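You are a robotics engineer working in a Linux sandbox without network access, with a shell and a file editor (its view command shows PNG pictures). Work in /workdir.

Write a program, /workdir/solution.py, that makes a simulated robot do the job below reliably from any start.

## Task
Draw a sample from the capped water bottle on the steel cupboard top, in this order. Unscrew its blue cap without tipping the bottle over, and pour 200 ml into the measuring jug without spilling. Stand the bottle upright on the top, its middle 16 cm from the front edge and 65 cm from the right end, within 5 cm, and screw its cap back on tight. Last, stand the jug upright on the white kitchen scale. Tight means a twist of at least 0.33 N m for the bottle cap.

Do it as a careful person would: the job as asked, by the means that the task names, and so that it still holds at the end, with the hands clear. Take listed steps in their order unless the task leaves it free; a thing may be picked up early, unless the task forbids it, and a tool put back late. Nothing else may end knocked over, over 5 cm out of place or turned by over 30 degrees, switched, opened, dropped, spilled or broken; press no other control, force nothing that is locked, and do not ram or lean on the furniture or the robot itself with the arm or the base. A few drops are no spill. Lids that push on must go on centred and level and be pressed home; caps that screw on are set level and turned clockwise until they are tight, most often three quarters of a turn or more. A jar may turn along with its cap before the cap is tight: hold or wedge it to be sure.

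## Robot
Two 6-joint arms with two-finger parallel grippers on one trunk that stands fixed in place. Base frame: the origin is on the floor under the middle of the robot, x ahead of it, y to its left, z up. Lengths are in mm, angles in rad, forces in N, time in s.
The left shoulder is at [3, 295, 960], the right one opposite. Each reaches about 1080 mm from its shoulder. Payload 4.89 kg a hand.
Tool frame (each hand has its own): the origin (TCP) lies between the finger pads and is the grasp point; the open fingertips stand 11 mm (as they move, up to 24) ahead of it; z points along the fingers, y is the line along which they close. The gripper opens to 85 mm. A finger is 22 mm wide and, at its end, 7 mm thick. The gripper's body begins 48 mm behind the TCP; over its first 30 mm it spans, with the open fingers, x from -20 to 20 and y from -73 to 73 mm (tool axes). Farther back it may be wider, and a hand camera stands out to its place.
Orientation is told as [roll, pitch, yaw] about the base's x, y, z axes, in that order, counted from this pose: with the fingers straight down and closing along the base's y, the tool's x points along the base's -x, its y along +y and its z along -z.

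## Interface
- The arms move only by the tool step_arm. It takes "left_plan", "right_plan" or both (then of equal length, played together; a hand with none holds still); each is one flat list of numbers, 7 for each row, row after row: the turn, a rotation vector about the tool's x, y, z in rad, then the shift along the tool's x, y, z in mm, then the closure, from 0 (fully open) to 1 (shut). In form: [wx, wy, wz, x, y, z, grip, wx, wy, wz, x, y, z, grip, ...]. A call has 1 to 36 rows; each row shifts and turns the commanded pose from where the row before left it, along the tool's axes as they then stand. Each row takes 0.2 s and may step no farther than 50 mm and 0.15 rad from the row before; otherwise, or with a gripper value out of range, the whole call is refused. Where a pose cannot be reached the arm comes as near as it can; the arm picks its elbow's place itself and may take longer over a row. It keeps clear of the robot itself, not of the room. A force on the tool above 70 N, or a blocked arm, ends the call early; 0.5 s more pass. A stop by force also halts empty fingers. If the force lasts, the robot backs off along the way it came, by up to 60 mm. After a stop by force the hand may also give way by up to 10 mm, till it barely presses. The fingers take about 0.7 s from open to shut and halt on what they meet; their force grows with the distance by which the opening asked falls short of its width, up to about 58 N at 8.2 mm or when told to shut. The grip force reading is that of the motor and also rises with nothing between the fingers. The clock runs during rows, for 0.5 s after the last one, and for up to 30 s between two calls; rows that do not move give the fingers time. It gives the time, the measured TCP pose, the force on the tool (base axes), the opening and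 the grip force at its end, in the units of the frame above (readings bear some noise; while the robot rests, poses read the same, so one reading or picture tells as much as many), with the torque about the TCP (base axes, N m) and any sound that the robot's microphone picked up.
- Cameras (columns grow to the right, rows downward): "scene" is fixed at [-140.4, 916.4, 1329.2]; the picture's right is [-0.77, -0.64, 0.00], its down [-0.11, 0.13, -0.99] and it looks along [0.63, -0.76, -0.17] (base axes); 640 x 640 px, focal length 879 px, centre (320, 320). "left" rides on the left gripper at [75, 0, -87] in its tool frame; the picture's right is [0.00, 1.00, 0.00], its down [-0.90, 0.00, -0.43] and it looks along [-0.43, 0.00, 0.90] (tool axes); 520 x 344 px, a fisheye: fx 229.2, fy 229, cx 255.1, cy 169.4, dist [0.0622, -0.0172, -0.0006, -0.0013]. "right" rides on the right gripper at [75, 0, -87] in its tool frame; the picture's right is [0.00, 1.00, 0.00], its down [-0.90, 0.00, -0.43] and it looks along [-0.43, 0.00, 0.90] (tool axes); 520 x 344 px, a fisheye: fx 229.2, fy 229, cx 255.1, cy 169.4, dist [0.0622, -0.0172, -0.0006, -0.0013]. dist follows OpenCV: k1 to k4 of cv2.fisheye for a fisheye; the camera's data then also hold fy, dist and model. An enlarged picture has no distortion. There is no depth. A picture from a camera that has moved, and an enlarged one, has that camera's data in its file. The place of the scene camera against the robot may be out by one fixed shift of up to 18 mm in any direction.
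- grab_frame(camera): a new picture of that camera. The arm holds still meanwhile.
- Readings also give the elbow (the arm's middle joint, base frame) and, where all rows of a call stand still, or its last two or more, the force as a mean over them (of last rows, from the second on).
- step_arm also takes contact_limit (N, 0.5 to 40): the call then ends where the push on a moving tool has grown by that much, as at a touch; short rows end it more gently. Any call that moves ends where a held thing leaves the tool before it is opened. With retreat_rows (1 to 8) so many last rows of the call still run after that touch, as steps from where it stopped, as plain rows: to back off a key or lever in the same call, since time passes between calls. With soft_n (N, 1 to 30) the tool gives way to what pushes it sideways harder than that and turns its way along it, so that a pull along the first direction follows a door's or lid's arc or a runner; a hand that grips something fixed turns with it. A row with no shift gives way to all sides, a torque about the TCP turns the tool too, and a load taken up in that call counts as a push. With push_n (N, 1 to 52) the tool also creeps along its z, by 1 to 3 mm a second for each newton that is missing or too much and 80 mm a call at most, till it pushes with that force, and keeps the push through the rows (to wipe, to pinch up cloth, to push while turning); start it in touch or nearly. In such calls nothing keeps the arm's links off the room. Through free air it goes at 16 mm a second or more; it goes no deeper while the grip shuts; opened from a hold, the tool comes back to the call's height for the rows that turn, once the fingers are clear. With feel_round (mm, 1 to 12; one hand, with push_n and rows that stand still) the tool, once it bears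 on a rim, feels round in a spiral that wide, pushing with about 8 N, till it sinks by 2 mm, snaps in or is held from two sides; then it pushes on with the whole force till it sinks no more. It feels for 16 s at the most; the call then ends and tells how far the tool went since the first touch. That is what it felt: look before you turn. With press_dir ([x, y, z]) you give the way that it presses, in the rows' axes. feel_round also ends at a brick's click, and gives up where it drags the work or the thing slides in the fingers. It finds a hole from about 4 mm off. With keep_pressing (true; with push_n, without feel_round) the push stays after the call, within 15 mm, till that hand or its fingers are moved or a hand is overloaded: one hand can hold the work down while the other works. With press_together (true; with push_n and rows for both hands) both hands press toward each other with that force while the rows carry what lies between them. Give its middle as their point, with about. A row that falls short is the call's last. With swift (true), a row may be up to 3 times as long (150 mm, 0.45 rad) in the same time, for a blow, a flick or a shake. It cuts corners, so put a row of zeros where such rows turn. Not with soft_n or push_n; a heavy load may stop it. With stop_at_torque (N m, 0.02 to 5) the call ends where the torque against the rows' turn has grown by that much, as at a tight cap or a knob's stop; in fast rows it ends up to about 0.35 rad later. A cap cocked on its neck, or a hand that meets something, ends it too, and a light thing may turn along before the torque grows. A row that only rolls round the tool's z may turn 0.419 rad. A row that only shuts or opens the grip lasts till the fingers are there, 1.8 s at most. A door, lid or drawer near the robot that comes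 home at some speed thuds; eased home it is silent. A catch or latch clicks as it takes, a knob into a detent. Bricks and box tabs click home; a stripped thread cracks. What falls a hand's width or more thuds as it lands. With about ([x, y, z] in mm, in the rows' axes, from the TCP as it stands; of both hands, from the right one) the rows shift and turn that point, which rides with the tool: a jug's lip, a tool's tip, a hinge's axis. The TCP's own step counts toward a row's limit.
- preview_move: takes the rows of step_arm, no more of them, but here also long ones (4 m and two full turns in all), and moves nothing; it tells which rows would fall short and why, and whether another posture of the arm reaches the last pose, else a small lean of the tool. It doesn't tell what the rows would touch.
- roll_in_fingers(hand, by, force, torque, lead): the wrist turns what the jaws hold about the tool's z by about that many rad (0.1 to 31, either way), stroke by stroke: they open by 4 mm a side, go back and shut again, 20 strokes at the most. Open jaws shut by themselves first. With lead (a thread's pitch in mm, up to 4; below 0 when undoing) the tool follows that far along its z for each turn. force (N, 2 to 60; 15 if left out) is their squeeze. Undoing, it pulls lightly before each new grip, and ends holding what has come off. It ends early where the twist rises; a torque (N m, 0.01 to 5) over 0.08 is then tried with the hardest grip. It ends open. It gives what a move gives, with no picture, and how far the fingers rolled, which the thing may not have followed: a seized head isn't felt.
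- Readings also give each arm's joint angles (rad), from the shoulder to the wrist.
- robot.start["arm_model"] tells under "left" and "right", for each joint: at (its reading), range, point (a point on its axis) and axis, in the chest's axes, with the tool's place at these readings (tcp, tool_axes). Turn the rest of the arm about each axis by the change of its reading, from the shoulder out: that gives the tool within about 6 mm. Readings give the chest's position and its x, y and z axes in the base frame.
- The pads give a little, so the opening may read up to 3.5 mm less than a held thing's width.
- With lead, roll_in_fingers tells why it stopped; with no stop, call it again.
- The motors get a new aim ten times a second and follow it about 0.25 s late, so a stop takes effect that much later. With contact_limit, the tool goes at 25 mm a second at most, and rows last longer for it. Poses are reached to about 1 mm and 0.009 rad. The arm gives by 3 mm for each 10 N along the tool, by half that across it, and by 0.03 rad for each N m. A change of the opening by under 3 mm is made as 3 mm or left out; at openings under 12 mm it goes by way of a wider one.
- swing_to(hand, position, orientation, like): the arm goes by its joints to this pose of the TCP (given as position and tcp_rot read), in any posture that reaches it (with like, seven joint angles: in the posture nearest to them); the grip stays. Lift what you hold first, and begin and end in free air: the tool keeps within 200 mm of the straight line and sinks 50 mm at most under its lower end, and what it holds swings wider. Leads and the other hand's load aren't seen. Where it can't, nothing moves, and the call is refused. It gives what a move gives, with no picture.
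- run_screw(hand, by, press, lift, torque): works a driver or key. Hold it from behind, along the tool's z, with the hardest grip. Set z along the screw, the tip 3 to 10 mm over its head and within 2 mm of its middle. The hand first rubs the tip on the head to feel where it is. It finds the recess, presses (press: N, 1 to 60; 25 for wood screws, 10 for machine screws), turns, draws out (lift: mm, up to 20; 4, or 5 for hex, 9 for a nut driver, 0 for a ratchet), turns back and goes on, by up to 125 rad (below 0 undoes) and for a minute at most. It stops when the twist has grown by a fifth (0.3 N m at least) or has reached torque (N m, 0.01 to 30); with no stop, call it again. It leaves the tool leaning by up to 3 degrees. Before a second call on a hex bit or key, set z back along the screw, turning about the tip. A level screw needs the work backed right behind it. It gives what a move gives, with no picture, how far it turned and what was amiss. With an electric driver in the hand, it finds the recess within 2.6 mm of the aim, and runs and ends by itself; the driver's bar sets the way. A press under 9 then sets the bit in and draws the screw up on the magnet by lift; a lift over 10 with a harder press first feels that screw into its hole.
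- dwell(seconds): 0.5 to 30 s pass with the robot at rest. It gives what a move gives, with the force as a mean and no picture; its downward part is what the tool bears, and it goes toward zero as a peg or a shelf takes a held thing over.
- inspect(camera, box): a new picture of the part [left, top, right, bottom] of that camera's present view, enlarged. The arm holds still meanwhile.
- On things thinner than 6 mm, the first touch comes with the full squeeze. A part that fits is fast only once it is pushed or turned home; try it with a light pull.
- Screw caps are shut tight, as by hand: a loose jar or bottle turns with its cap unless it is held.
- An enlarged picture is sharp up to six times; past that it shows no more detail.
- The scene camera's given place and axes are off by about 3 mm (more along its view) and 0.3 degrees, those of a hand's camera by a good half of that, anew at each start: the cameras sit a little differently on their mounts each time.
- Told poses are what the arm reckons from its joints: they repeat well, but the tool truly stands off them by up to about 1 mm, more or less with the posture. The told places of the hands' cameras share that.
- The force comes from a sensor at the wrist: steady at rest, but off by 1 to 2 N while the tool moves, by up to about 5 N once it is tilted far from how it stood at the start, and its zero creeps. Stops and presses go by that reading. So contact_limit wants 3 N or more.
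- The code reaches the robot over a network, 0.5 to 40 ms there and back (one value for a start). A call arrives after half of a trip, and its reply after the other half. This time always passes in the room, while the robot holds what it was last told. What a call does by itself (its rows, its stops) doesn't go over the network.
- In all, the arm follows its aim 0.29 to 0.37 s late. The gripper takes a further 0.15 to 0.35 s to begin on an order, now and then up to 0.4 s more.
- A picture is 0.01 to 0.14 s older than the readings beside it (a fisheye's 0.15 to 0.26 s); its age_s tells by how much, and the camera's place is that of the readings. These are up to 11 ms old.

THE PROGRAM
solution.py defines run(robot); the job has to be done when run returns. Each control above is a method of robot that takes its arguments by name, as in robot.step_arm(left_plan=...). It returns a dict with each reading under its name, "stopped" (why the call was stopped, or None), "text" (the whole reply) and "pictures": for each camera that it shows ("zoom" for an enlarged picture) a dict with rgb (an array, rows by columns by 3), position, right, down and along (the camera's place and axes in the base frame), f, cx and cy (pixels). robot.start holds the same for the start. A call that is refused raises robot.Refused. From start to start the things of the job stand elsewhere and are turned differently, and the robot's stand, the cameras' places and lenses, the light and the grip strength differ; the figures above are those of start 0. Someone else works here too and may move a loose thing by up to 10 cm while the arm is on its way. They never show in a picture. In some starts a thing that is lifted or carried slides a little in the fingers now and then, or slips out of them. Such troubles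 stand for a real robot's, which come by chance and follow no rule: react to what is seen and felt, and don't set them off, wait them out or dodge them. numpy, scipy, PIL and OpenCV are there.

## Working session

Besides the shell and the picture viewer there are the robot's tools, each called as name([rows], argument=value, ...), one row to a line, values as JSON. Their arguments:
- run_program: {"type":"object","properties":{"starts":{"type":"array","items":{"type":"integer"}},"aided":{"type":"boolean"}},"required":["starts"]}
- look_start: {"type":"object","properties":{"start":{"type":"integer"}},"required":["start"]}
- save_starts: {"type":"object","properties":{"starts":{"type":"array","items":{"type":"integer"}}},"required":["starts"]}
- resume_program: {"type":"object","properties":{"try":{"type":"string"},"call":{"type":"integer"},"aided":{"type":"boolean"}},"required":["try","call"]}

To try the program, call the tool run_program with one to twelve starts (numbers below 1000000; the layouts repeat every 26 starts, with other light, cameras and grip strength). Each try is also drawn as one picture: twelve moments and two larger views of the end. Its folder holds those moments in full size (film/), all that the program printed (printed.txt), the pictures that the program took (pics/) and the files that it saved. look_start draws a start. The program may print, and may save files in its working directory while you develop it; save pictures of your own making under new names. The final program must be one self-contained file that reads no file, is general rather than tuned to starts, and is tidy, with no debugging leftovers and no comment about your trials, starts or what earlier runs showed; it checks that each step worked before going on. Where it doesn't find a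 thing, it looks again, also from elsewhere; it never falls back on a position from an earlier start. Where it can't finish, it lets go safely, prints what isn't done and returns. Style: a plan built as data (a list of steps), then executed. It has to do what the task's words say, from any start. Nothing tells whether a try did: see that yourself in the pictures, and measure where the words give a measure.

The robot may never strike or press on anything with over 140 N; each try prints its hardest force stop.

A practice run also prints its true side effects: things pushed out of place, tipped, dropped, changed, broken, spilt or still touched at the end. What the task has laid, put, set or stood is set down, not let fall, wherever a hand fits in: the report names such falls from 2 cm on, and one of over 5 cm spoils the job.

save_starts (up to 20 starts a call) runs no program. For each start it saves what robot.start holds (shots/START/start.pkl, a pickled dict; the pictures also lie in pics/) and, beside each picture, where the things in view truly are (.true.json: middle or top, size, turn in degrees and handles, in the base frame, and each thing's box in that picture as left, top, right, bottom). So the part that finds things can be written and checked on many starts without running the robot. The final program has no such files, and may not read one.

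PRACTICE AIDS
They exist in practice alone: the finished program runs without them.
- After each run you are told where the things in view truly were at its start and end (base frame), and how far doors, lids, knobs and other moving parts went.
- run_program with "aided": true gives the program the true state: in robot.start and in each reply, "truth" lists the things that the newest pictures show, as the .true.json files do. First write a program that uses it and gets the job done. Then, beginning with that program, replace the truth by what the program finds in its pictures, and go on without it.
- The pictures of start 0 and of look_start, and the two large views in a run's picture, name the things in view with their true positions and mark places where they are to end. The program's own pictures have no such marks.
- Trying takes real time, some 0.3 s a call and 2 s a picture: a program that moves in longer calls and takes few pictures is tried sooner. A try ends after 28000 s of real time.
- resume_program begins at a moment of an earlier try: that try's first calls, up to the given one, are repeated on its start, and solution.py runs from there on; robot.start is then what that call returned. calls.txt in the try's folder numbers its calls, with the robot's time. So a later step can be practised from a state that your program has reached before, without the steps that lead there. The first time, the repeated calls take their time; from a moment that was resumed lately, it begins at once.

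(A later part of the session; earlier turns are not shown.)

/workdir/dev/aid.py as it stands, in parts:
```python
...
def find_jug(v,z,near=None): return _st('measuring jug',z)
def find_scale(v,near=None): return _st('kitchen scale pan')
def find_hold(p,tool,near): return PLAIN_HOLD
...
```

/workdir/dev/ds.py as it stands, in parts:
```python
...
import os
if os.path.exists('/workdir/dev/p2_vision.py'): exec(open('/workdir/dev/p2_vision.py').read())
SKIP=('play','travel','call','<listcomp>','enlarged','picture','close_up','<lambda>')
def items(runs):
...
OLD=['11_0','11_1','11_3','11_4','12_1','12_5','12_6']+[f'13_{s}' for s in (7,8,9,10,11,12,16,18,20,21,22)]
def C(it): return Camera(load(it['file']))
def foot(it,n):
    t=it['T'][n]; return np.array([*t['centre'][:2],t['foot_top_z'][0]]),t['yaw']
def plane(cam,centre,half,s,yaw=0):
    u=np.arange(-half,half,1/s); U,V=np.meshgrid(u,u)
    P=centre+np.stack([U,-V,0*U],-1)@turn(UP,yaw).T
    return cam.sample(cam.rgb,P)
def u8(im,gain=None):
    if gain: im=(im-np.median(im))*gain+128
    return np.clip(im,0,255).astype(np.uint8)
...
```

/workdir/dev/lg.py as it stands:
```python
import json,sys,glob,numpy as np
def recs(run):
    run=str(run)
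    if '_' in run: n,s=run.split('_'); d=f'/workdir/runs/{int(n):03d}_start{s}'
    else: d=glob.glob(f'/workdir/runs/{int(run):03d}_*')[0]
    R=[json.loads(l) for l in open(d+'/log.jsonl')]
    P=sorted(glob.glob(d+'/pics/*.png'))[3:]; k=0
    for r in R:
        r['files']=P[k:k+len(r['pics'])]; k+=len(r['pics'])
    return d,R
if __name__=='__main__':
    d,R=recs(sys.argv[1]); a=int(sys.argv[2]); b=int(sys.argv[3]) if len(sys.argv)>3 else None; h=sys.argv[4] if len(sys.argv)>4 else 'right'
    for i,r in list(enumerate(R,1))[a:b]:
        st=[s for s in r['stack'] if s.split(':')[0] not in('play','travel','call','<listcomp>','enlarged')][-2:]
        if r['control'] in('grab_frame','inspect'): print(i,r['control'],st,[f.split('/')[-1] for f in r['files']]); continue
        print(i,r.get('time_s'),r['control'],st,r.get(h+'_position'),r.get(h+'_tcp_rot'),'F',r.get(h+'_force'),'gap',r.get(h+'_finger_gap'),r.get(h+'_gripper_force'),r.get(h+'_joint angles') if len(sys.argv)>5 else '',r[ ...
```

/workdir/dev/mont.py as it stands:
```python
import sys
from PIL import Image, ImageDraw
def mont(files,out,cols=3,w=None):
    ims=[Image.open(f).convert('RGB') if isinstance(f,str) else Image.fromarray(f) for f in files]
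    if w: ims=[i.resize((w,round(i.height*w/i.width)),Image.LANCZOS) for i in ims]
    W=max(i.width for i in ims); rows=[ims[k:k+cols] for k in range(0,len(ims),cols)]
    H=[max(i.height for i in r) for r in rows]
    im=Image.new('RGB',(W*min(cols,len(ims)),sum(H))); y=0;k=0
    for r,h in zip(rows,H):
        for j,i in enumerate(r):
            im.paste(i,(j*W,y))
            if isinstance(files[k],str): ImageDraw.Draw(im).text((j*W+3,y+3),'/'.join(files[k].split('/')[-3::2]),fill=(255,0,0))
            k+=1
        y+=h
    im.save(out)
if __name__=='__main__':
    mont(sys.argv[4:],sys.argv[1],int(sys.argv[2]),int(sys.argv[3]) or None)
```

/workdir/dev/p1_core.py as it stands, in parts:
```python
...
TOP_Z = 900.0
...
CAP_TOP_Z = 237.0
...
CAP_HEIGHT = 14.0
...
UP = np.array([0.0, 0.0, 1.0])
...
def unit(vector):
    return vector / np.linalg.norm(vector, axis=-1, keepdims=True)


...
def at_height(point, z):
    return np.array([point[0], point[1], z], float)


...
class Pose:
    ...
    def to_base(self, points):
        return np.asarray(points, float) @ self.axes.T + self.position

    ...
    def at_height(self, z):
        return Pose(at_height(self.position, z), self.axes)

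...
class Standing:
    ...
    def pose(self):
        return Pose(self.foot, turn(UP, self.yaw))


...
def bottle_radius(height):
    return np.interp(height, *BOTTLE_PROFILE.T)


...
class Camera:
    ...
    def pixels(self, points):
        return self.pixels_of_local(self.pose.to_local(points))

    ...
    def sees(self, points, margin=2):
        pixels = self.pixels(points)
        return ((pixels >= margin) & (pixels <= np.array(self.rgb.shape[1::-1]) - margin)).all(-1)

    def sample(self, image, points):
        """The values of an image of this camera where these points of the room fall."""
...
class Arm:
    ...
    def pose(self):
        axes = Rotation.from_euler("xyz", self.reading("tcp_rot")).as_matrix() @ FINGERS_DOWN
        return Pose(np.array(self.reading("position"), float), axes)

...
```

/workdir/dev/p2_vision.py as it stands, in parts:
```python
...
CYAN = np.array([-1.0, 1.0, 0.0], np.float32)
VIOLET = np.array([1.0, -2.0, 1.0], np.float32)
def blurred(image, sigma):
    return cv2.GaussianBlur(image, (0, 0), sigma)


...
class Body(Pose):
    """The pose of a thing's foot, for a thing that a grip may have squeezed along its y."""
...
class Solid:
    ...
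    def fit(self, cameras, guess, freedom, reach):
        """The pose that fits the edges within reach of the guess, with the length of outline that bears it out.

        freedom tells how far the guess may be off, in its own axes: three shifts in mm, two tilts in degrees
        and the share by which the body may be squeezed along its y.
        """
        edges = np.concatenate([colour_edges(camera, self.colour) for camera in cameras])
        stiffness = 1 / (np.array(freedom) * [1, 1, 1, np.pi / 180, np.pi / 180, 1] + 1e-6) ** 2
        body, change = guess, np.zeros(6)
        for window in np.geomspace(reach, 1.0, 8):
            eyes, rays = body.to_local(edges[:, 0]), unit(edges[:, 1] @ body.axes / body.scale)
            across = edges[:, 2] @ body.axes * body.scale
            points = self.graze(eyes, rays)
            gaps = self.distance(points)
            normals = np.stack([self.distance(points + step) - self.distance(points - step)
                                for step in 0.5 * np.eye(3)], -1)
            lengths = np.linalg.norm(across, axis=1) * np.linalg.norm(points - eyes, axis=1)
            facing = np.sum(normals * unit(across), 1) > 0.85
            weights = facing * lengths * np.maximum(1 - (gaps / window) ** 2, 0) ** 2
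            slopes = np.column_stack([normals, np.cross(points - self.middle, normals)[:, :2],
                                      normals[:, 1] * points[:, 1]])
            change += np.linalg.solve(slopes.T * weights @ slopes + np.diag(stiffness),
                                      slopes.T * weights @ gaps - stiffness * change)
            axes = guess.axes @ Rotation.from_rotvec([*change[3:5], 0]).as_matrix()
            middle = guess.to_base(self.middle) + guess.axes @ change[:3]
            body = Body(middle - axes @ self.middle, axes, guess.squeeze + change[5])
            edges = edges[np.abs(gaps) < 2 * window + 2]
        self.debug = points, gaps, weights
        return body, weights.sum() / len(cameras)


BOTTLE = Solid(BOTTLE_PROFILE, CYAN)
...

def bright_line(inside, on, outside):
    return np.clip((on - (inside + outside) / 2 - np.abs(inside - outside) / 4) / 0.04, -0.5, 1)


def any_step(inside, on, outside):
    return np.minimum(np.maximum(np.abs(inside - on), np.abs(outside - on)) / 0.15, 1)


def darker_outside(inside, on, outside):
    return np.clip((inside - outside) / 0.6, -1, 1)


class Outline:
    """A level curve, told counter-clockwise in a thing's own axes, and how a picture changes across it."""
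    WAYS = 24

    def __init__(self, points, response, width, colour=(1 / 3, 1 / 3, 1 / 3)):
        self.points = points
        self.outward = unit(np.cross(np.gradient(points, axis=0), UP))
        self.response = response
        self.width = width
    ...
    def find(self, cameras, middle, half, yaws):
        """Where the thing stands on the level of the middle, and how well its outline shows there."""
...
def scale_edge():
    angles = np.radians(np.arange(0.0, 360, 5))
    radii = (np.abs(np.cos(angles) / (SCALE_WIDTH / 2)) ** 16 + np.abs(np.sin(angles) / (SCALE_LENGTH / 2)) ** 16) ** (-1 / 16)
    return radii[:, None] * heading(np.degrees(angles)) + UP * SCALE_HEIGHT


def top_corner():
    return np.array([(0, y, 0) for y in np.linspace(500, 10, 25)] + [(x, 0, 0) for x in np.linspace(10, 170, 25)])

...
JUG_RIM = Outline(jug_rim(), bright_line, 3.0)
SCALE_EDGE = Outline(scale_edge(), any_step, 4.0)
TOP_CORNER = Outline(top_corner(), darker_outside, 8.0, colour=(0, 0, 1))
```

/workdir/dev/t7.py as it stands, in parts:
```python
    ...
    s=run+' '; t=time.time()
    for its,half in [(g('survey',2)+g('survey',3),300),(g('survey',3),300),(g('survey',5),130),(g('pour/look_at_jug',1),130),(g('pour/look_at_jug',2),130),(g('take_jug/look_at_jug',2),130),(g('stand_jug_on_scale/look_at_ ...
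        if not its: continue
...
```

View /tmp/a.png

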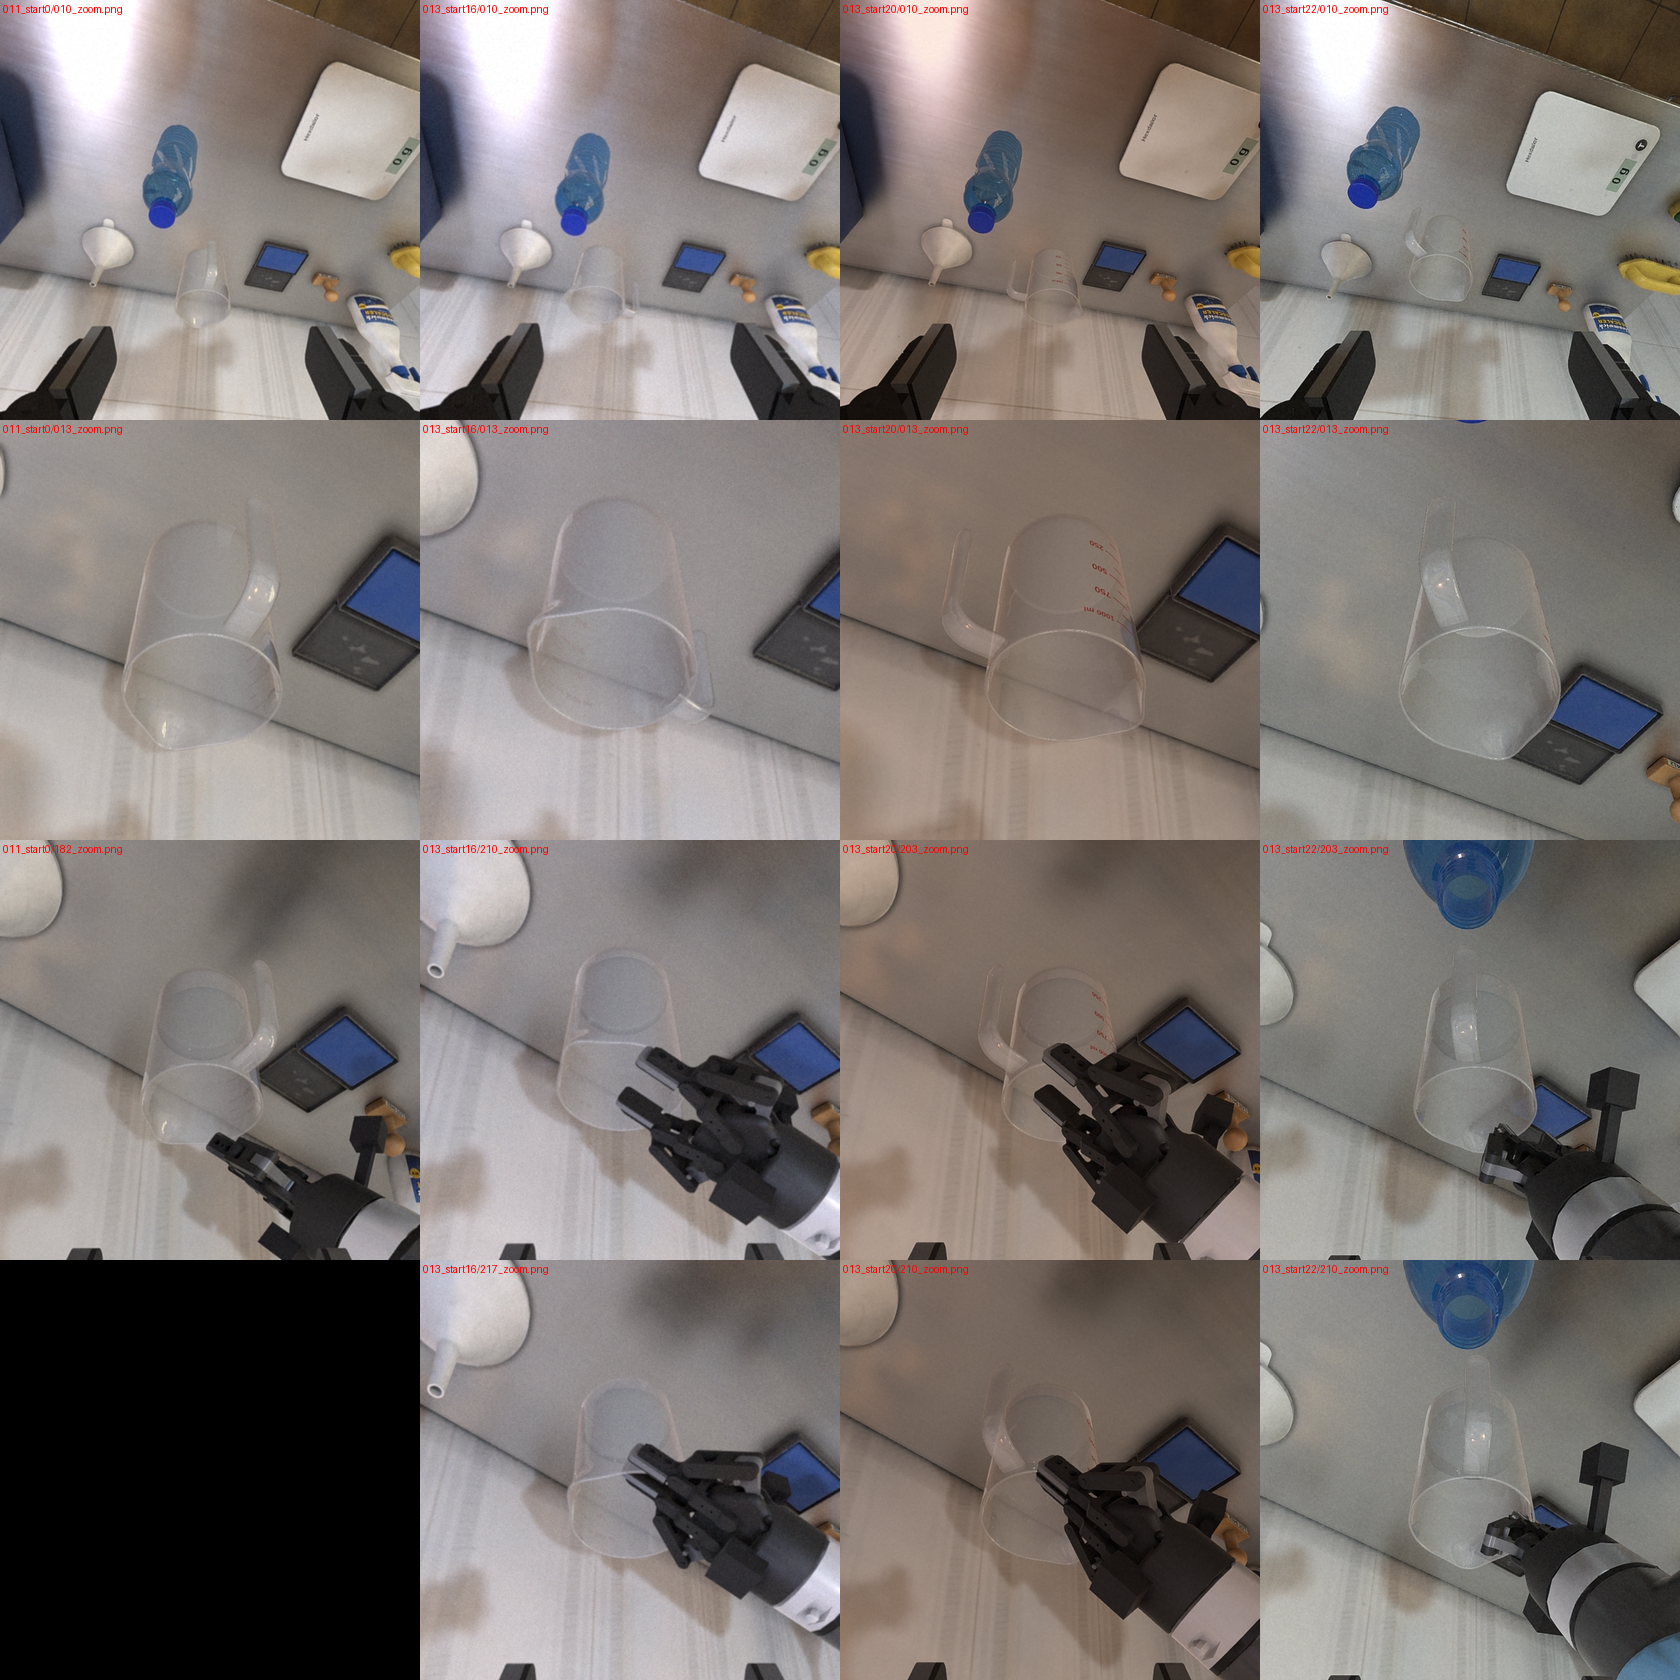

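```bash
cd /workdir/dev; cat > t8.py <<'E'
from ds import *
import time,ds
D=items(OLD); ims=[]
for run in OLD:
    I=[i for i in D if i['run']==run]; g=lambda n,k:[i for i in I if (i['name'],i['k'])==(n,k)]
    s=run+' '; t=time.time()
    pan=np.array(I[0]['T']['kitchen scale pan']['top']); cor=at_height(pan-[125,994,0],900)
    c,q=TOP_CORNER.find([C(g('survey',1)[0])],np.array([600.,-750,900]),300,range(-12,13,2)); s+='%5.1f %5.1f %4.1f %.2f  '%(*(c.foot-cor)[:2],c.yaw,q)
    for its in [g('survey',2),g('survey',4),g('take_jug',1),g('stand_jug_on_scale',4)]:
        if not its: continue
        j,q=SCALE_EDGE.find([C(i) for i in its],np.array([800.,100,900]),300,range(-90,90,3))
        s+='|%5.1f %5.1f %4.1f %.2f'%(*(j.foot-pan)[:2],j.yaw,q)
    if len(ims)<8:
        im=u8(plane(C(g('survey',4)[0]),pan,150,1.5)).copy()
        for p in scale_edge()+[0,18,0]: cv2.circle(im,(int((p[0]+150)*1.5),int((150-p[1])*1.5)),1,(255,0,0),-1)
        ims.append(im)
    print(s,round(time.time()-t,1))
mont(ims,'/tmp/a.png',4)
E
python t8.py
```

```text
11_0   0.4   5.6 -1.2 0.89  |  1.2  14.2 -0.4 0.89|  1.0  14.0 -0.0 0.89|  3.5  13.6  0.5 0.81|  1.2  12.7  0.5 0.79 0.9
11_1   1.1   5.4 -1.2 0.89  |  0.9  14.0  0.3 0.91| -2.7  16.6 -0.0 0.97 0.5
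11_3   2.3   4.2 -1.2 0.89  | -2.3  18.6  0.7 0.83|  3.0  17.4  0.6 0.83|  3.4  18.4 -0.3 0.78| -0.2  11.3  0.6 0.71 0.8
11_4   2.3   2.4 -1.1 0.91  |  5.0  14.6  0.4 0.86| -0.1  13.3  0.2 0.89|  4.4  16.3  0.6 0.83| -1.3  18.2  0.8 0.77 0.8
12_1   1.1   5.4 -1.2 0.89  |  0.9  14.0  0.3 0.91| -2.7  16.6 -0.0 0.97| -3.7  18.0  0.3 0.72| -4.8   9.7  0.0 0.77 0.8
12_5   4.1   6.5 -1.3 0.89  |  0.3  24.1  1.8 0.97| -3.0  20.0  0.0 1.00|  1.0  22.4  0.2 0.91| -0.9  21.5  0.2 0.86 0.8
12_6   0.1   3.2 -1.2 0.90  |  0.7  18.5  1.0 0.88| -0.8  15.2  0.2 0.91| -1.9  17.0  0.3 0.72|  0.6   7.5  0.9 0.82 0.7
13_7   0.1   8.7 -1.6 0.90  |  3.1  18.1 -0.0 0.96|  2.7  19.8  0.2 1.00|  5.2  18.3 -0.3 0.91| -1.2  16.0  2.3 0.78 0.7
13_8   2.2   6.0 -1.2 0.89  |  2.4  22.3  0.2 0.93| -1.7  20.1  0.3 0.98|  1.2  23.8 -0.2 0.83| -1.4  20.4 -2.5 0.85 0.7
13_9  -1.4   3.6 -1.2 0.89  | -4.6  15.2 -0.8 0.87| -4.0  18.3  0.7 0.88| -4.8  14.9  0.2 0.80| -0.1  13.3  0.2 0.77 0.7
13_10   1.3  -0.4 -0.5 0.90  |  1.7  16.4 -0.6 0.71|  0.7  11.6  0.0 0.77|  1.2  17.5 -0.1 0.80| -5.1   6.3  0.1 0.74 0.7
13_11   1.5   8.8 -1.3 0.90  | -0.5  18.4  0.3 0.87|  0.8  16.5 -0.7 0.87|  1.5  16.5 -0.2 0.81| -5.1   7.9 -0.0 0.84 0.7
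13_12   0.9   6.2 -1.2 0.90  | -0.3  16.5 -0.0 0.90| -0.6  20.5 -0.1 0.94|  1.1  17.4 -0.1 0.90| -1.5  11.1  0.6 0.77 0.7
13_16   0.0   3.5 -1.1 0.90  |  1.0  12.2  0.1 0.84| -0.6  15.7  0.4 0.85|  1.4  11.7 -0.1 0.74| -5.8   8.4  0.6 0.82 0.7
13_18   2.6  -1.0 -1.1 0.89  |  3.0  16.1 -0.2 0.90|  1.5  11.8  0.3 0.91 0.4
13_20  -1.3   8.6 -1.3 0.90  |  3.5  13.5  0.6 0.85| -1.5  16.2 -1.0 0.89|  1.9  13.9 -0.3 0.83| -3.6  14.6  2.8 0.88 0.7
13_21   1.2   2.5 -0.6 0.81  |  5.1  21.9  0.2 0.99|  0.8  13.6 -0.2 0.95 0.4
13_22  -1.0   1.3 -0.2 0.82  | -3.0  18.0  0.0 1.00| -1.0  20.0 -3.0 1.00|  1.3  20.7  0.1 0.84| -5.8  21.5  0.3 0.88 0.7
```

View /tmp/a.png

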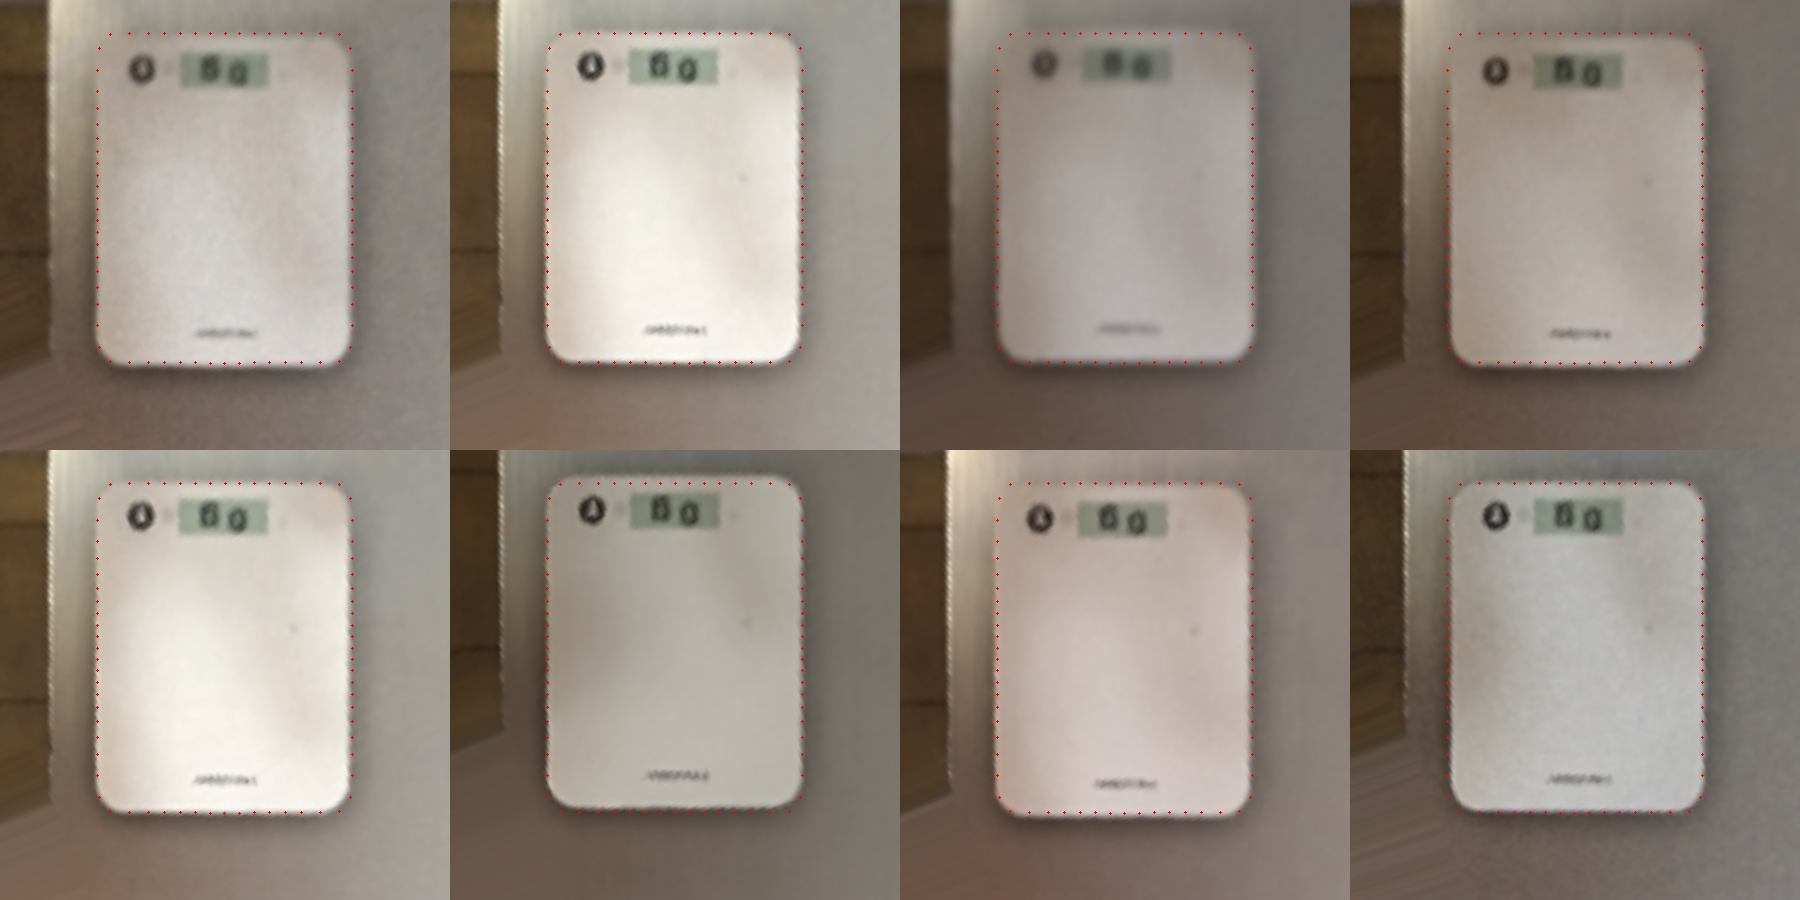

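```bash
cd /workdir/dev; python - <<'E'
s=open('p2_vision.py').read()
a=s.index('def bright_line'); b=s.index('class Outline')
s=s[:a]+'''def softened(values, half):
    """Squeezes values into -1 to 1, so that a few strong ones do not outvote many faint ones."""
    return values / np.hypot(values, half)


def bright_line(inside, on, outside):
    return np.maximum(softened(on - (inside + outside) / 2 - np.abs(inside - outside) / 4, 0.03), -0.5)


def dark_surround(inside, on, outside):
    return softened(inside - outside, 0.25)


'''+s[b:]
s=s.replace("scale_edge(), any_step, 4.0","scale_edge(), dark_surround, 4.0").replace("darker_outside","dark_surround")
s=s.replace("** 16 +","** 10 +").replace("** 16) ** (-1 / 16)","** 10) ** -0.1").replace("np.linspace(500, 10, 25)","np.linspace(700, 10, 30)")
s+='''

def find_bottle(cameras, middle, half):
    """The capped bottle that stands on the top within half of the middle, with the length of outline seen."""
    ticks = np.arange(-half, half + 1, 5.0)
    feet = at_height(middle, TOP_Z) + np.stack(np.meshgrid(ticks, ticks, 0), -1).reshape(-1, 3)
    heights = np.arange(10.0, 205, 16)
    votes = 0
    for camera in cameras:
        cyan = blurred(camera.rgb @ CYAN, 1.5)
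        aside = unit(np.cross(feet - camera.pose.position, UP))[:, None] * bottle_radius(heights)[:, None]
        for out, weight in ((0, 1), (-0.7, 1), (0.7, 1), (-1.4, -1.2), (1.4, -1.2)):
            points = feet[:, None] + heights[:, None] * UP + out * aside
            votes += weight * (camera.sample(cyan, points) * camera.sees(points)).mean(1)
        caps = feet + UP * (CAP_TOP_Z - CAP_HEIGHT / 2)
        votes += 0.5 * camera.sample(blurred(camera.rgb @ VIOLET, 1.5), caps) * camera.sees(caps)
    return BOTTLE.fit(cameras, Body(feet[votes.argmax()], np.eye(3)), (20, 20, 0.5, 0.1, 0.1, 0), 10)
'''
open('p2_vision.py','w').write(s)
E
python t8.py; cat > t9.py <<'E'
from ds import *
import time,ds
D=items(OLD)
for run in OLD:
    I=[i for i in D if i['run']==run]; g=lambda n,k:[i for i in I if (i['name'],i['k'])==(n,k)]
    s=run+' '; t=time.time()
    for its in [g('survey',2)+g('survey',3),g('survey',2),g('take_bottle',1),g('take_bottle',2),g('let_go_of_bottle',1)]:
        if not its: continue
        f,y=foot(its[0],'capped water bottle')
        b,q=find_bottle([C(i) for i in its],*((np.array([830.,0,900]),300) if its[0]['name']=='survey' else (f+[22,-33,0],130)))
        s+='|%5.1f %5.1f %4.1f %3.0f'%(*(b.position-f),q)
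    print(s,round(time.time()-t,1))
E
python t9.py
```

```text
11_0   0.9   2.8 -0.2 0.90  |  0.6  15.7  0.1 0.72| -1.2  15.7  0.4 0.78|-24.5  -7.8 -90.7 0.39| -0.5  15.0  0.3 0.60 0.8
11_1   1.7   2.2  0.1 0.89  | -2.4  16.4  1.4 0.76| -2.0  17.9 -0.3 0.83 0.5
11_3   1.6   2.5 -0.3 0.89  |  1.2  19.9 -0.1 0.67|  0.6  19.0  0.1 0.72|-29.4  20.2 -0.9 0.45|  0.2  18.2 -0.9 0.48 0.8
11_4   2.6   0.7 -0.0 0.91  |  4.3  16.5 -0.1 0.70|  1.5  15.1  0.1 0.78|-28.8  18.2 -0.6 0.49|  2.1  21.4  0.1 0.51 0.8
12_1   1.7   2.2  0.1 0.89  | -2.4  16.4  1.4 0.76| -2.0  17.9 -0.3 0.83| -1.0  15.8  0.0 0.57| -1.6  15.3  0.9 0.50 0.8
12_5   3.8   2.8 -0.1 0.89  |  2.5  24.2  0.5 0.85| -0.7  22.6  0.1 0.91|-28.4  24.2 -0.7 0.46| -1.8  20.1  1.1 0.57 0.8
12_6  -0.1   1.1 -0.2 0.90  |  1.7  18.4 -0.3 0.68| -2.0  16.3  0.1 0.78| -4.2  17.6  0.5 0.35|  0.9  13.7 -0.7 0.52 0.8
13_7   1.2   5.1 -0.3 0.90  |  3.6  18.5 -0.3 0.82|  1.3  19.0 -0.2 0.90|-24.9  20.8 -1.1 0.49| -0.7  19.2 -1.9 0.55 0.8
13_8   2.7   3.4 -0.3 0.89  |  1.9  23.5 -0.2 0.77| -0.3  21.5 -0.1 0.86|-31.9  23.5  0.1 0.45| -1.5  18.2 -0.5 0.66 0.8
13_9  -1.8   1.9 -0.4 0.89  | -1.2  16.8  0.3 0.69| -3.5  16.4 -0.1 0.77| -3.1  17.0 -0.1 0.66| -4.3  15.0  0.0 0.50 0.8
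13_10   1.0  -1.3  0.0 0.90  | -0.5  17.7  1.0 0.60| -0.5  17.5 -0.4 0.66|-31.3  17.9 -0.3 0.50| -1.8  16.5 -0.5 0.54 0.8
13_11   1.5   5.5 -0.1 0.90  | -3.9  19.0  0.5 0.71| -0.5  18.0 -0.2 0.75|-27.7  21.0 -1.0 0.46|-37.3  15.2 -0.8 0.51 0.8
13_12   0.5   3.7 -0.2 0.90  |  0.0  18.2  0.9 0.75| -1.4  18.5  0.1 0.82|-27.1  20.0 -0.6 0.45| -1.7  17.4 -0.6 0.58 0.8
13_16   0.9   1.2 -0.0 0.89  | -0.5  13.6  0.9 0.69|  0.8  14.2 -0.1 0.74|-23.2  16.9 -1.0 0.42|-11.2  -7.5 -89.7 0.46 0.8
13_18   1.9  -2.4 -0.1 0.88  |  3.3  14.4  0.1 0.74|  0.0  13.6  0.1 0.79 0.4
13_20  -0.0   5.1 -0.1 0.90  | -0.6  15.4  0.5 0.69|  0.7  13.4 -0.1 0.77|-134.7 150.9 17.8 0.37| -1.4  13.5 -0.1 0.49 0.9
13_21   0.7   1.7 -0.2 0.83  |  2.8  19.9  0.2 0.83|  3.0  15.6 -0.1 0.83 0.5
13_22  -1.0   2.6 -0.7 0.84  |  0.5  20.3 -0.1 0.91| -1.0  20.4 -0.2 0.92|  1.3  21.0 -1.3 0.59| -4.6  22.9 -0.3 0.68 0.8
11_0 | -1.7   0.2  0.3 209| -1.6  -0.0  0.5 212| -0.5   3.2  0.9 325| -0.9   3.3  2.0 343| -0.5   3.3  0.9 348 0.8
11_1 | -1.8   1.0 -0.3 145| -2.0   0.3  0.7 199|  6.7  -0.4 -0.8 177| -1.0   0.7  0.4 308 0.6
11_3 | -0.4   2.2  1.0 196| -0.4   2.0  0.8 214| -1.3  -0.7  1.5 281| -1.8  -0.1  2.2 346|  2.1  -3.5  0.4 151 0.7
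11_4 |  0.7   0.3  1.2 163|  1.3   0.6  0.6 180| -2.3  -0.5  1.7 288|  3.5  -6.4  2.5 105|  0.0  -1.7  1.6 320 0.7
12_1 | -1.8   1.0 -0.3 145| -2.0   0.3  0.7 199|  0.0   0.9 -1.5 314| -1.1   0.7  0.2 320|  5.0   0.8 -0.4 287 0.7
12_5 |  0.4   4.5  0.9 138|  1.2   4.5  0.9 189|  0.3   0.9  0.3 311| 23.8 -11.9  2.5  56|  1.5   0.5  0.2 330 0.7
12_6 | -2.2  -1.1  1.9 157| -1.1  -0.8  1.2 160| -1.9   2.0  0.5 315| -2.5   2.2  1.2 353| -2.2   1.9  0.6 329 0.7
13_7 |  0.6   3.1  0.2 191|  0.8   3.0  0.3 193|  1.6  -2.4  0.9 343|  0.6  -2.7  1.6 331|  1.1  -1.9  0.9 325 0.8
13_8 | -0.5   3.6  2.3 176|  0.7   4.0  0.6 178| -0.3   0.5 -0.8 330| 14.9  -8.9  1.3  93| -0.4  -0.4 -0.9 343 0.7
13_9 | -4.3  -0.2  0.9 177| -4.2  -0.5  1.0 191| -1.4  -2.2  1.5 303| -2.4  -1.4  2.7 342| 11.8 -10.0  1.5 283 0.7
13_10 | -1.7   1.3  0.5 190| -1.8   0.8  0.7 198|  0.1  -2.6 -0.5 301| -0.7  -1.8  0.5 348| -0.1  -2.1  0.1 341 0.7
13_11 | -2.5   3.0  1.0 154| -2.8   2.9  0.7 181| -0.8   1.0  0.2 342| -1.7   1.0  1.2 369| 13.8  -7.1 -0.6 285 0.8
13_12 | -1.3   1.8  0.3 174| -0.9   1.8  0.6 221|  1.3  -0.3 -0.2 299| -0.2   0.2  0.0 340|  1.4  -0.4  0.1 283 0.9
13_16 | -1.5   0.4 -0.1 149| -2.0   0.3  0.0 219|  0.6  -0.8 -1.1 287| 18.3 -12.3  2.0  50|  1.0  -1.1 -0.2 236 0.8
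13_18 |  1.3  -2.5  1.0 149|  1.9  -2.2  0.6 233|  5.2   1.9 -1.3 286|  1.6   1.7 -0.8 330 0.7
13_20 | -0.5   1.2  0.2 211| -0.6   1.4 -0.0 217| -1.4   0.5 -0.1 302| -1.8   0.7  0.5 354| -1.1   0.2 -0.3 345 0.8
13_21 |  1.7   1.1  2.1 132|  2.9   2.7  0.1 207|  0.3   2.9  0.4 314| -1.7   3.8  1.9 334 0.6
13_22 | -2.2   2.4  0.7 179| -2.3   1.5  0.8 192| -1.0   1.4 -0.4 245| 19.7 -13.0  1.1  75| -2.7   2.9 -1.6 317 0.8
```

```bash
cd /workdir/dev; python - <<'E'
s=open('p2_vision.py').read()
s=s.replace('''def dark_surround''','''def any_step(inside, on, outside):
    return softened(np.abs(inside - on) + np.abs(outside - on), 0.2)


def dark_surround''')
s=s.replace("scale_edge(), dark_surround, 4.0","scale_edge(), any_step, 4.0")
s=s.replace("np.geomspace(reach, 1.0, 8)","np.geomspace(reach, 1.0, 14)").replace("np.abs(gaps) < 2 * window + 2","np.abs(gaps) < 2 * window + 4")
s=s.replace("(20, 20, 0.5, 0.1, 0.1, 0), 10)","(20, 20, 0.1, 0.05, 0.05, 0), 12)")
open('p2_vision.py','w').write(s)
E
python t8.py; python t9.py
```

```text
11_0   0.9   2.8 -0.2 0.90  |  1.3  15.5  0.3 0.80| -1.1  15.7  0.4 0.82|  0.9  16.1  0.4 0.73|  0.9  14.2  0.3 0.72 1.1
11_1   1.7   2.2  0.1 0.89  |  0.5  15.8  0.4 0.83| -1.8  18.0 -0.3 0.88 0.6
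11_3   1.6   2.5 -0.3 0.89  |  1.2  20.2  0.2 0.75|  0.6  19.3 -0.1 0.78|  1.2  19.4  0.3 0.72|  0.2  14.8  1.2 0.65 0.9
11_4   2.6   0.7 -0.0 0.91  |  4.4  16.1  0.2 0.80|  1.3  15.0  0.3 0.82|  2.3  18.0 -0.3 0.75|  1.6  19.6  1.3 0.70 0.9
12_1   1.7   2.2  0.1 0.89  |  0.5  15.8  0.4 0.83| -1.8  18.0 -0.3 0.88| -2.9  16.2  0.8 0.66| -4.9   9.4  0.6 0.69 0.8
12_5   3.8   2.8 -0.1 0.89  |  2.5  24.2  0.7 0.90| -0.7  22.6  0.0 0.94| -0.6  23.4  0.6 0.80| -0.6  21.6  0.2 0.78 0.8
12_6  -0.1   1.1 -0.2 0.90  |  0.6  18.8  1.0 0.79| -2.1  16.2  0.3 0.83| -0.5  14.9  0.6 0.67|  0.9  14.1  0.7 0.74 0.9
13_7   1.2   5.1 -0.3 0.90  |  0.4  22.0 -0.2 0.89|  1.3  19.0 -0.2 0.93|  3.0  19.2  0.4 0.79| -2.8  17.7  1.2 0.73 1.0
13_8   2.7   3.4 -0.3 0.89  |  1.9  23.7  0.1 0.84| -0.2  21.6  0.1 0.90| -0.9  23.5 -0.1 0.74| -3.3  16.6  1.9 0.80 0.9
13_9  -1.8   1.9 -0.4 0.89  | -4.7  16.9 -0.2 0.78| -3.4  16.4 -0.1 0.81| -2.9  16.8  0.1 0.72| -0.8  14.3 -0.3 0.70 0.9
13_10   1.0  -1.3  0.0 0.90  |  1.4  18.5 -0.5 0.64| -0.8  17.7  0.6 0.71| -1.1  17.8 -0.2 0.73| -5.0  18.4  0.0 0.68 0.9
13_11   1.5   5.5 -0.1 0.90  | -0.3  18.8  0.8 0.79| -0.4  18.0 -0.1 0.80| -1.1  17.3  1.0 0.74| -5.2   9.0 -0.4 0.75 0.9
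13_12   0.5   3.7 -0.2 0.90  |  0.3  18.0  1.0 0.82| -1.4  18.6  0.1 0.87| -0.8  18.4  0.4 0.79| -5.0  18.3  0.7 0.72 0.9
13_16   0.9   1.2 -0.0 0.89  |  1.0  13.9  0.1 0.77|  0.8  14.3 -0.1 0.79|  1.9  12.9  0.5 0.69| -6.2  12.3  1.2 0.75 0.9
13_18   1.9  -2.4 -0.1 0.88  |  3.7  14.4 -0.1 0.81| -0.0  13.6  0.2 0.83 0.5
13_20  -0.0   5.1 -0.1 0.90  |  3.2  15.4  0.1 0.79|  0.6  13.5 -0.3 0.81|  3.1  17.4  0.5 0.74| -0.4  14.2  0.0 0.80 0.8
13_21   0.7   1.7 -0.2 0.83  |  6.3  20.1 -0.1 0.89|  3.0  15.7 -0.1 0.87 0.5
13_22  -1.0   2.6 -0.7 0.84  |  1.0  20.1  0.1 0.94| -0.9  20.4 -0.2 0.95| -0.7  21.5  0.0 0.76| -5.7  21.8  0.3 0.80 0.9
11_0 | -1.5   0.1  0.0 199| -1.3  -0.0  0.0 193|  0.0   3.0  0.1 291|  0.1   3.0  0.0 254|  0.1   2.9  0.0 321 1.0
11_1 | -1.7   1.1 -0.0 128| -2.0   0.3  0.0 185| -0.9   1.0 -0.1 284| -1.0   0.7  0.1 301 0.9
11_3 | -0.2   2.2  0.0 188| -0.2   2.1  0.0 194| -0.1  -1.2 -0.0 259| -0.9  -0.6  0.0 264|  2.3  -3.8  0.0 158 1.2
11_4 |  0.8   0.3  0.0 156|  1.4   0.7  0.0 170| -1.2  -1.2  0.1 237| -1.1  -1.6  0.1 204|  0.7  -2.1  0.0 261 1.1
12_1 | -1.7   1.1 -0.0 128| -2.0   0.3  0.0 185| -1.2   1.1 -0.0 257| -1.1   0.7  0.0 318|  1.5   1.0 -0.1 229 0.9
12_5 |  0.8   4.3  0.0 129|  1.5   4.4  0.0 162|  0.4   1.0  0.1 307|  0.7   0.7  0.2 316|  1.5   0.5  0.0 330 1.0
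12_6 | -1.7  -0.8  0.0 133| -0.9  -0.6  0.0 126| -2.2   1.9  0.0 337| -2.1   1.8  0.1 289| -1.9   1.4  0.0 298 1.0
13_7 |  0.7   3.0 -0.0 194|  0.9   2.8  0.0 193|  2.1  -2.7  0.0 324|  1.1  -2.9  0.0 259|  1.7  -2.3  0.1 304 1.0
13_8 | -0.1   3.5  0.0 135|  0.9   3.9  0.0 166| -2.0   1.1 -0.1 308| -1.8   0.9 -0.0 352| -1.1  -0.4 -0.1 302 1.0
13_9 | -4.1  -0.2  0.0 144| -4.0  -0.5  0.0 164| -0.3  -2.5  0.0 243| -1.2  -1.7  0.1 205| 11.7 -10.0  0.0 240 1.0
13_10 | -1.5   1.5  0.0 186| -1.7   1.1  0.0 180| -0.2  -2.6 -0.0 283| -0.5  -1.9  0.1 335| -0.1  -2.3  0.0 330 0.9
13_11 | -2.1   3.4  0.0 136| -2.7   3.1  0.0 158| -1.3   1.1  0.0 352| -1.4   0.6  0.1 307| 13.7  -7.4 -0.1 246 0.9
13_12 | -1.2   1.9  0.0 174| -0.7   2.0  0.0 210|  0.6   0.1 -0.1 323| -0.2   0.2 -0.0 340|  0.5   0.0 -0.0 317 0.9
13_16 | -1.8   0.6 -0.0 155| -2.1   0.3  0.0 228| -1.9   0.7 -0.0 227| -1.6   0.5 -0.1 310| -2.2   0.4 -0.1 287 1.0
13_18 |  1.4  -2.4  0.0 150|  2.0  -2.1  0.0 209|  2.5   1.9 -0.1 228|  1.4   1.7 -0.1 303 0.8
13_20 | -0.4   1.2  0.0 215| -0.6   1.3  0.0 217| -1.4   0.6 -0.1 308| -1.6   0.7  0.1 351| -1.2   0.2 -0.1 340 1.1
13_21 |  2.1   0.8  0.0 127|  3.0   2.5 -0.0 204| -0.6   3.5  0.0 324| -1.0   3.3  0.0 287 0.9
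13_22 | -1.9   2.0  0.0 154| -2.1   1.4  0.0 177| -3.6   2.7 -0.1 257|  8.2  -8.1 -0.0 110| -5.1   3.7 -0.0 269 1.0
```

```bash
cd /workdir/dev; cat > t10.py <<'E'
from ds import *
D=items(['13_9','13_11','13_22','11_3']); ims=[]
for it in D:
    if (it['name'],it['k'])==('let_go_of_bottle',1) or (it['run']=='13_22' and (it['name'],it['k'])==('take_bottle',2)):
        f,y=foot(it,'capped water bottle'); c=C(it)
        b,q=find_bottle([c],f+[22,-33,0],130); pts,g,w=BOTTLE.debug
        im=cv2.resize(u8(c.rgb),None,fx=2,fy=2)
        for u in c.pixels(b.to_base(pts[w>0])): cv2.circle(im,tuple((u*2).astype(int)),1,(255,0,0),-1)
        ims.append(im[:,340:700]); print(it['run'],b.position-f,it['now'].get('capped water bottle'))
mont(ims,'/tmp/a.png',5)
E
python t10.py; tail -n 12 ../runs/013_start11/printed.txt; grep -h -i "crack" ../runs/013_start{9,11}/log.jsonl | wc -l
```

```text
13_9 [ 1.16938610e+01 -1.00423516e+01  2.09873759e-03] {'name': 'capped water bottle', 'centre': [698.0, -149.0, 1017.0], 'size': [65.0, 62.0, 234.0], 'yaw': -49.0, 'tilt': 0, 'foot_top_z': [900.0, 1134.0]}
13_11 [13.67382381 -7.400981   -0.08667488] {'name': 'capped water bottle', 'centre': [697.0, -149.0, 1017.0], 'size': [65.0, 62.0, 234.0], 'yaw': -139.0, 'tilt': 0, 'foot_top_z': [900.0, 1134.0]}
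13_22 [ 8.17658163e+00 -8.06569731e+00 -4.87665117e-03] {'name': 'capped water bottle', 'centre': [743.0, -148.0, 1017.0], 'size': [65.0, 62.0, 234.0], 'yaw': 6.0, 'tilt': 0, 'foot_top_z': [900.0, 1134.0]}
13_22 [-5.0684311   3.69242833 -0.02917862] None
11_3 [ 2.32782686 -3.76610473  0.04001453] {'name': 'capped water bottle', 'centre': [699.0, -150.0, 1017.0], 'size': [65.0, 62.0, 234.0], 'yaw': 39.0, 'tilt': 0, 'foot_top_z': [900.0, 1134.0]}
touched True [ 702.  -151.7 1151.6]
the twist at the wrist rose to the torque asked for 6.161 [ 702.4 -151.5 1146.7] 0.29
twist [0.64] 31.2
== let go of the bottle 335.6
== take hold of the jug 351.5
rim grasp (220, 90, 55) 104.5 38.854014350624425
touched False
gap 6.5 64.0
== stand the jug on the scale 369.0
weight 3.99 6.5
touched True [0.69078142 0.20773219 0.5       ]
The job is done.
1
```

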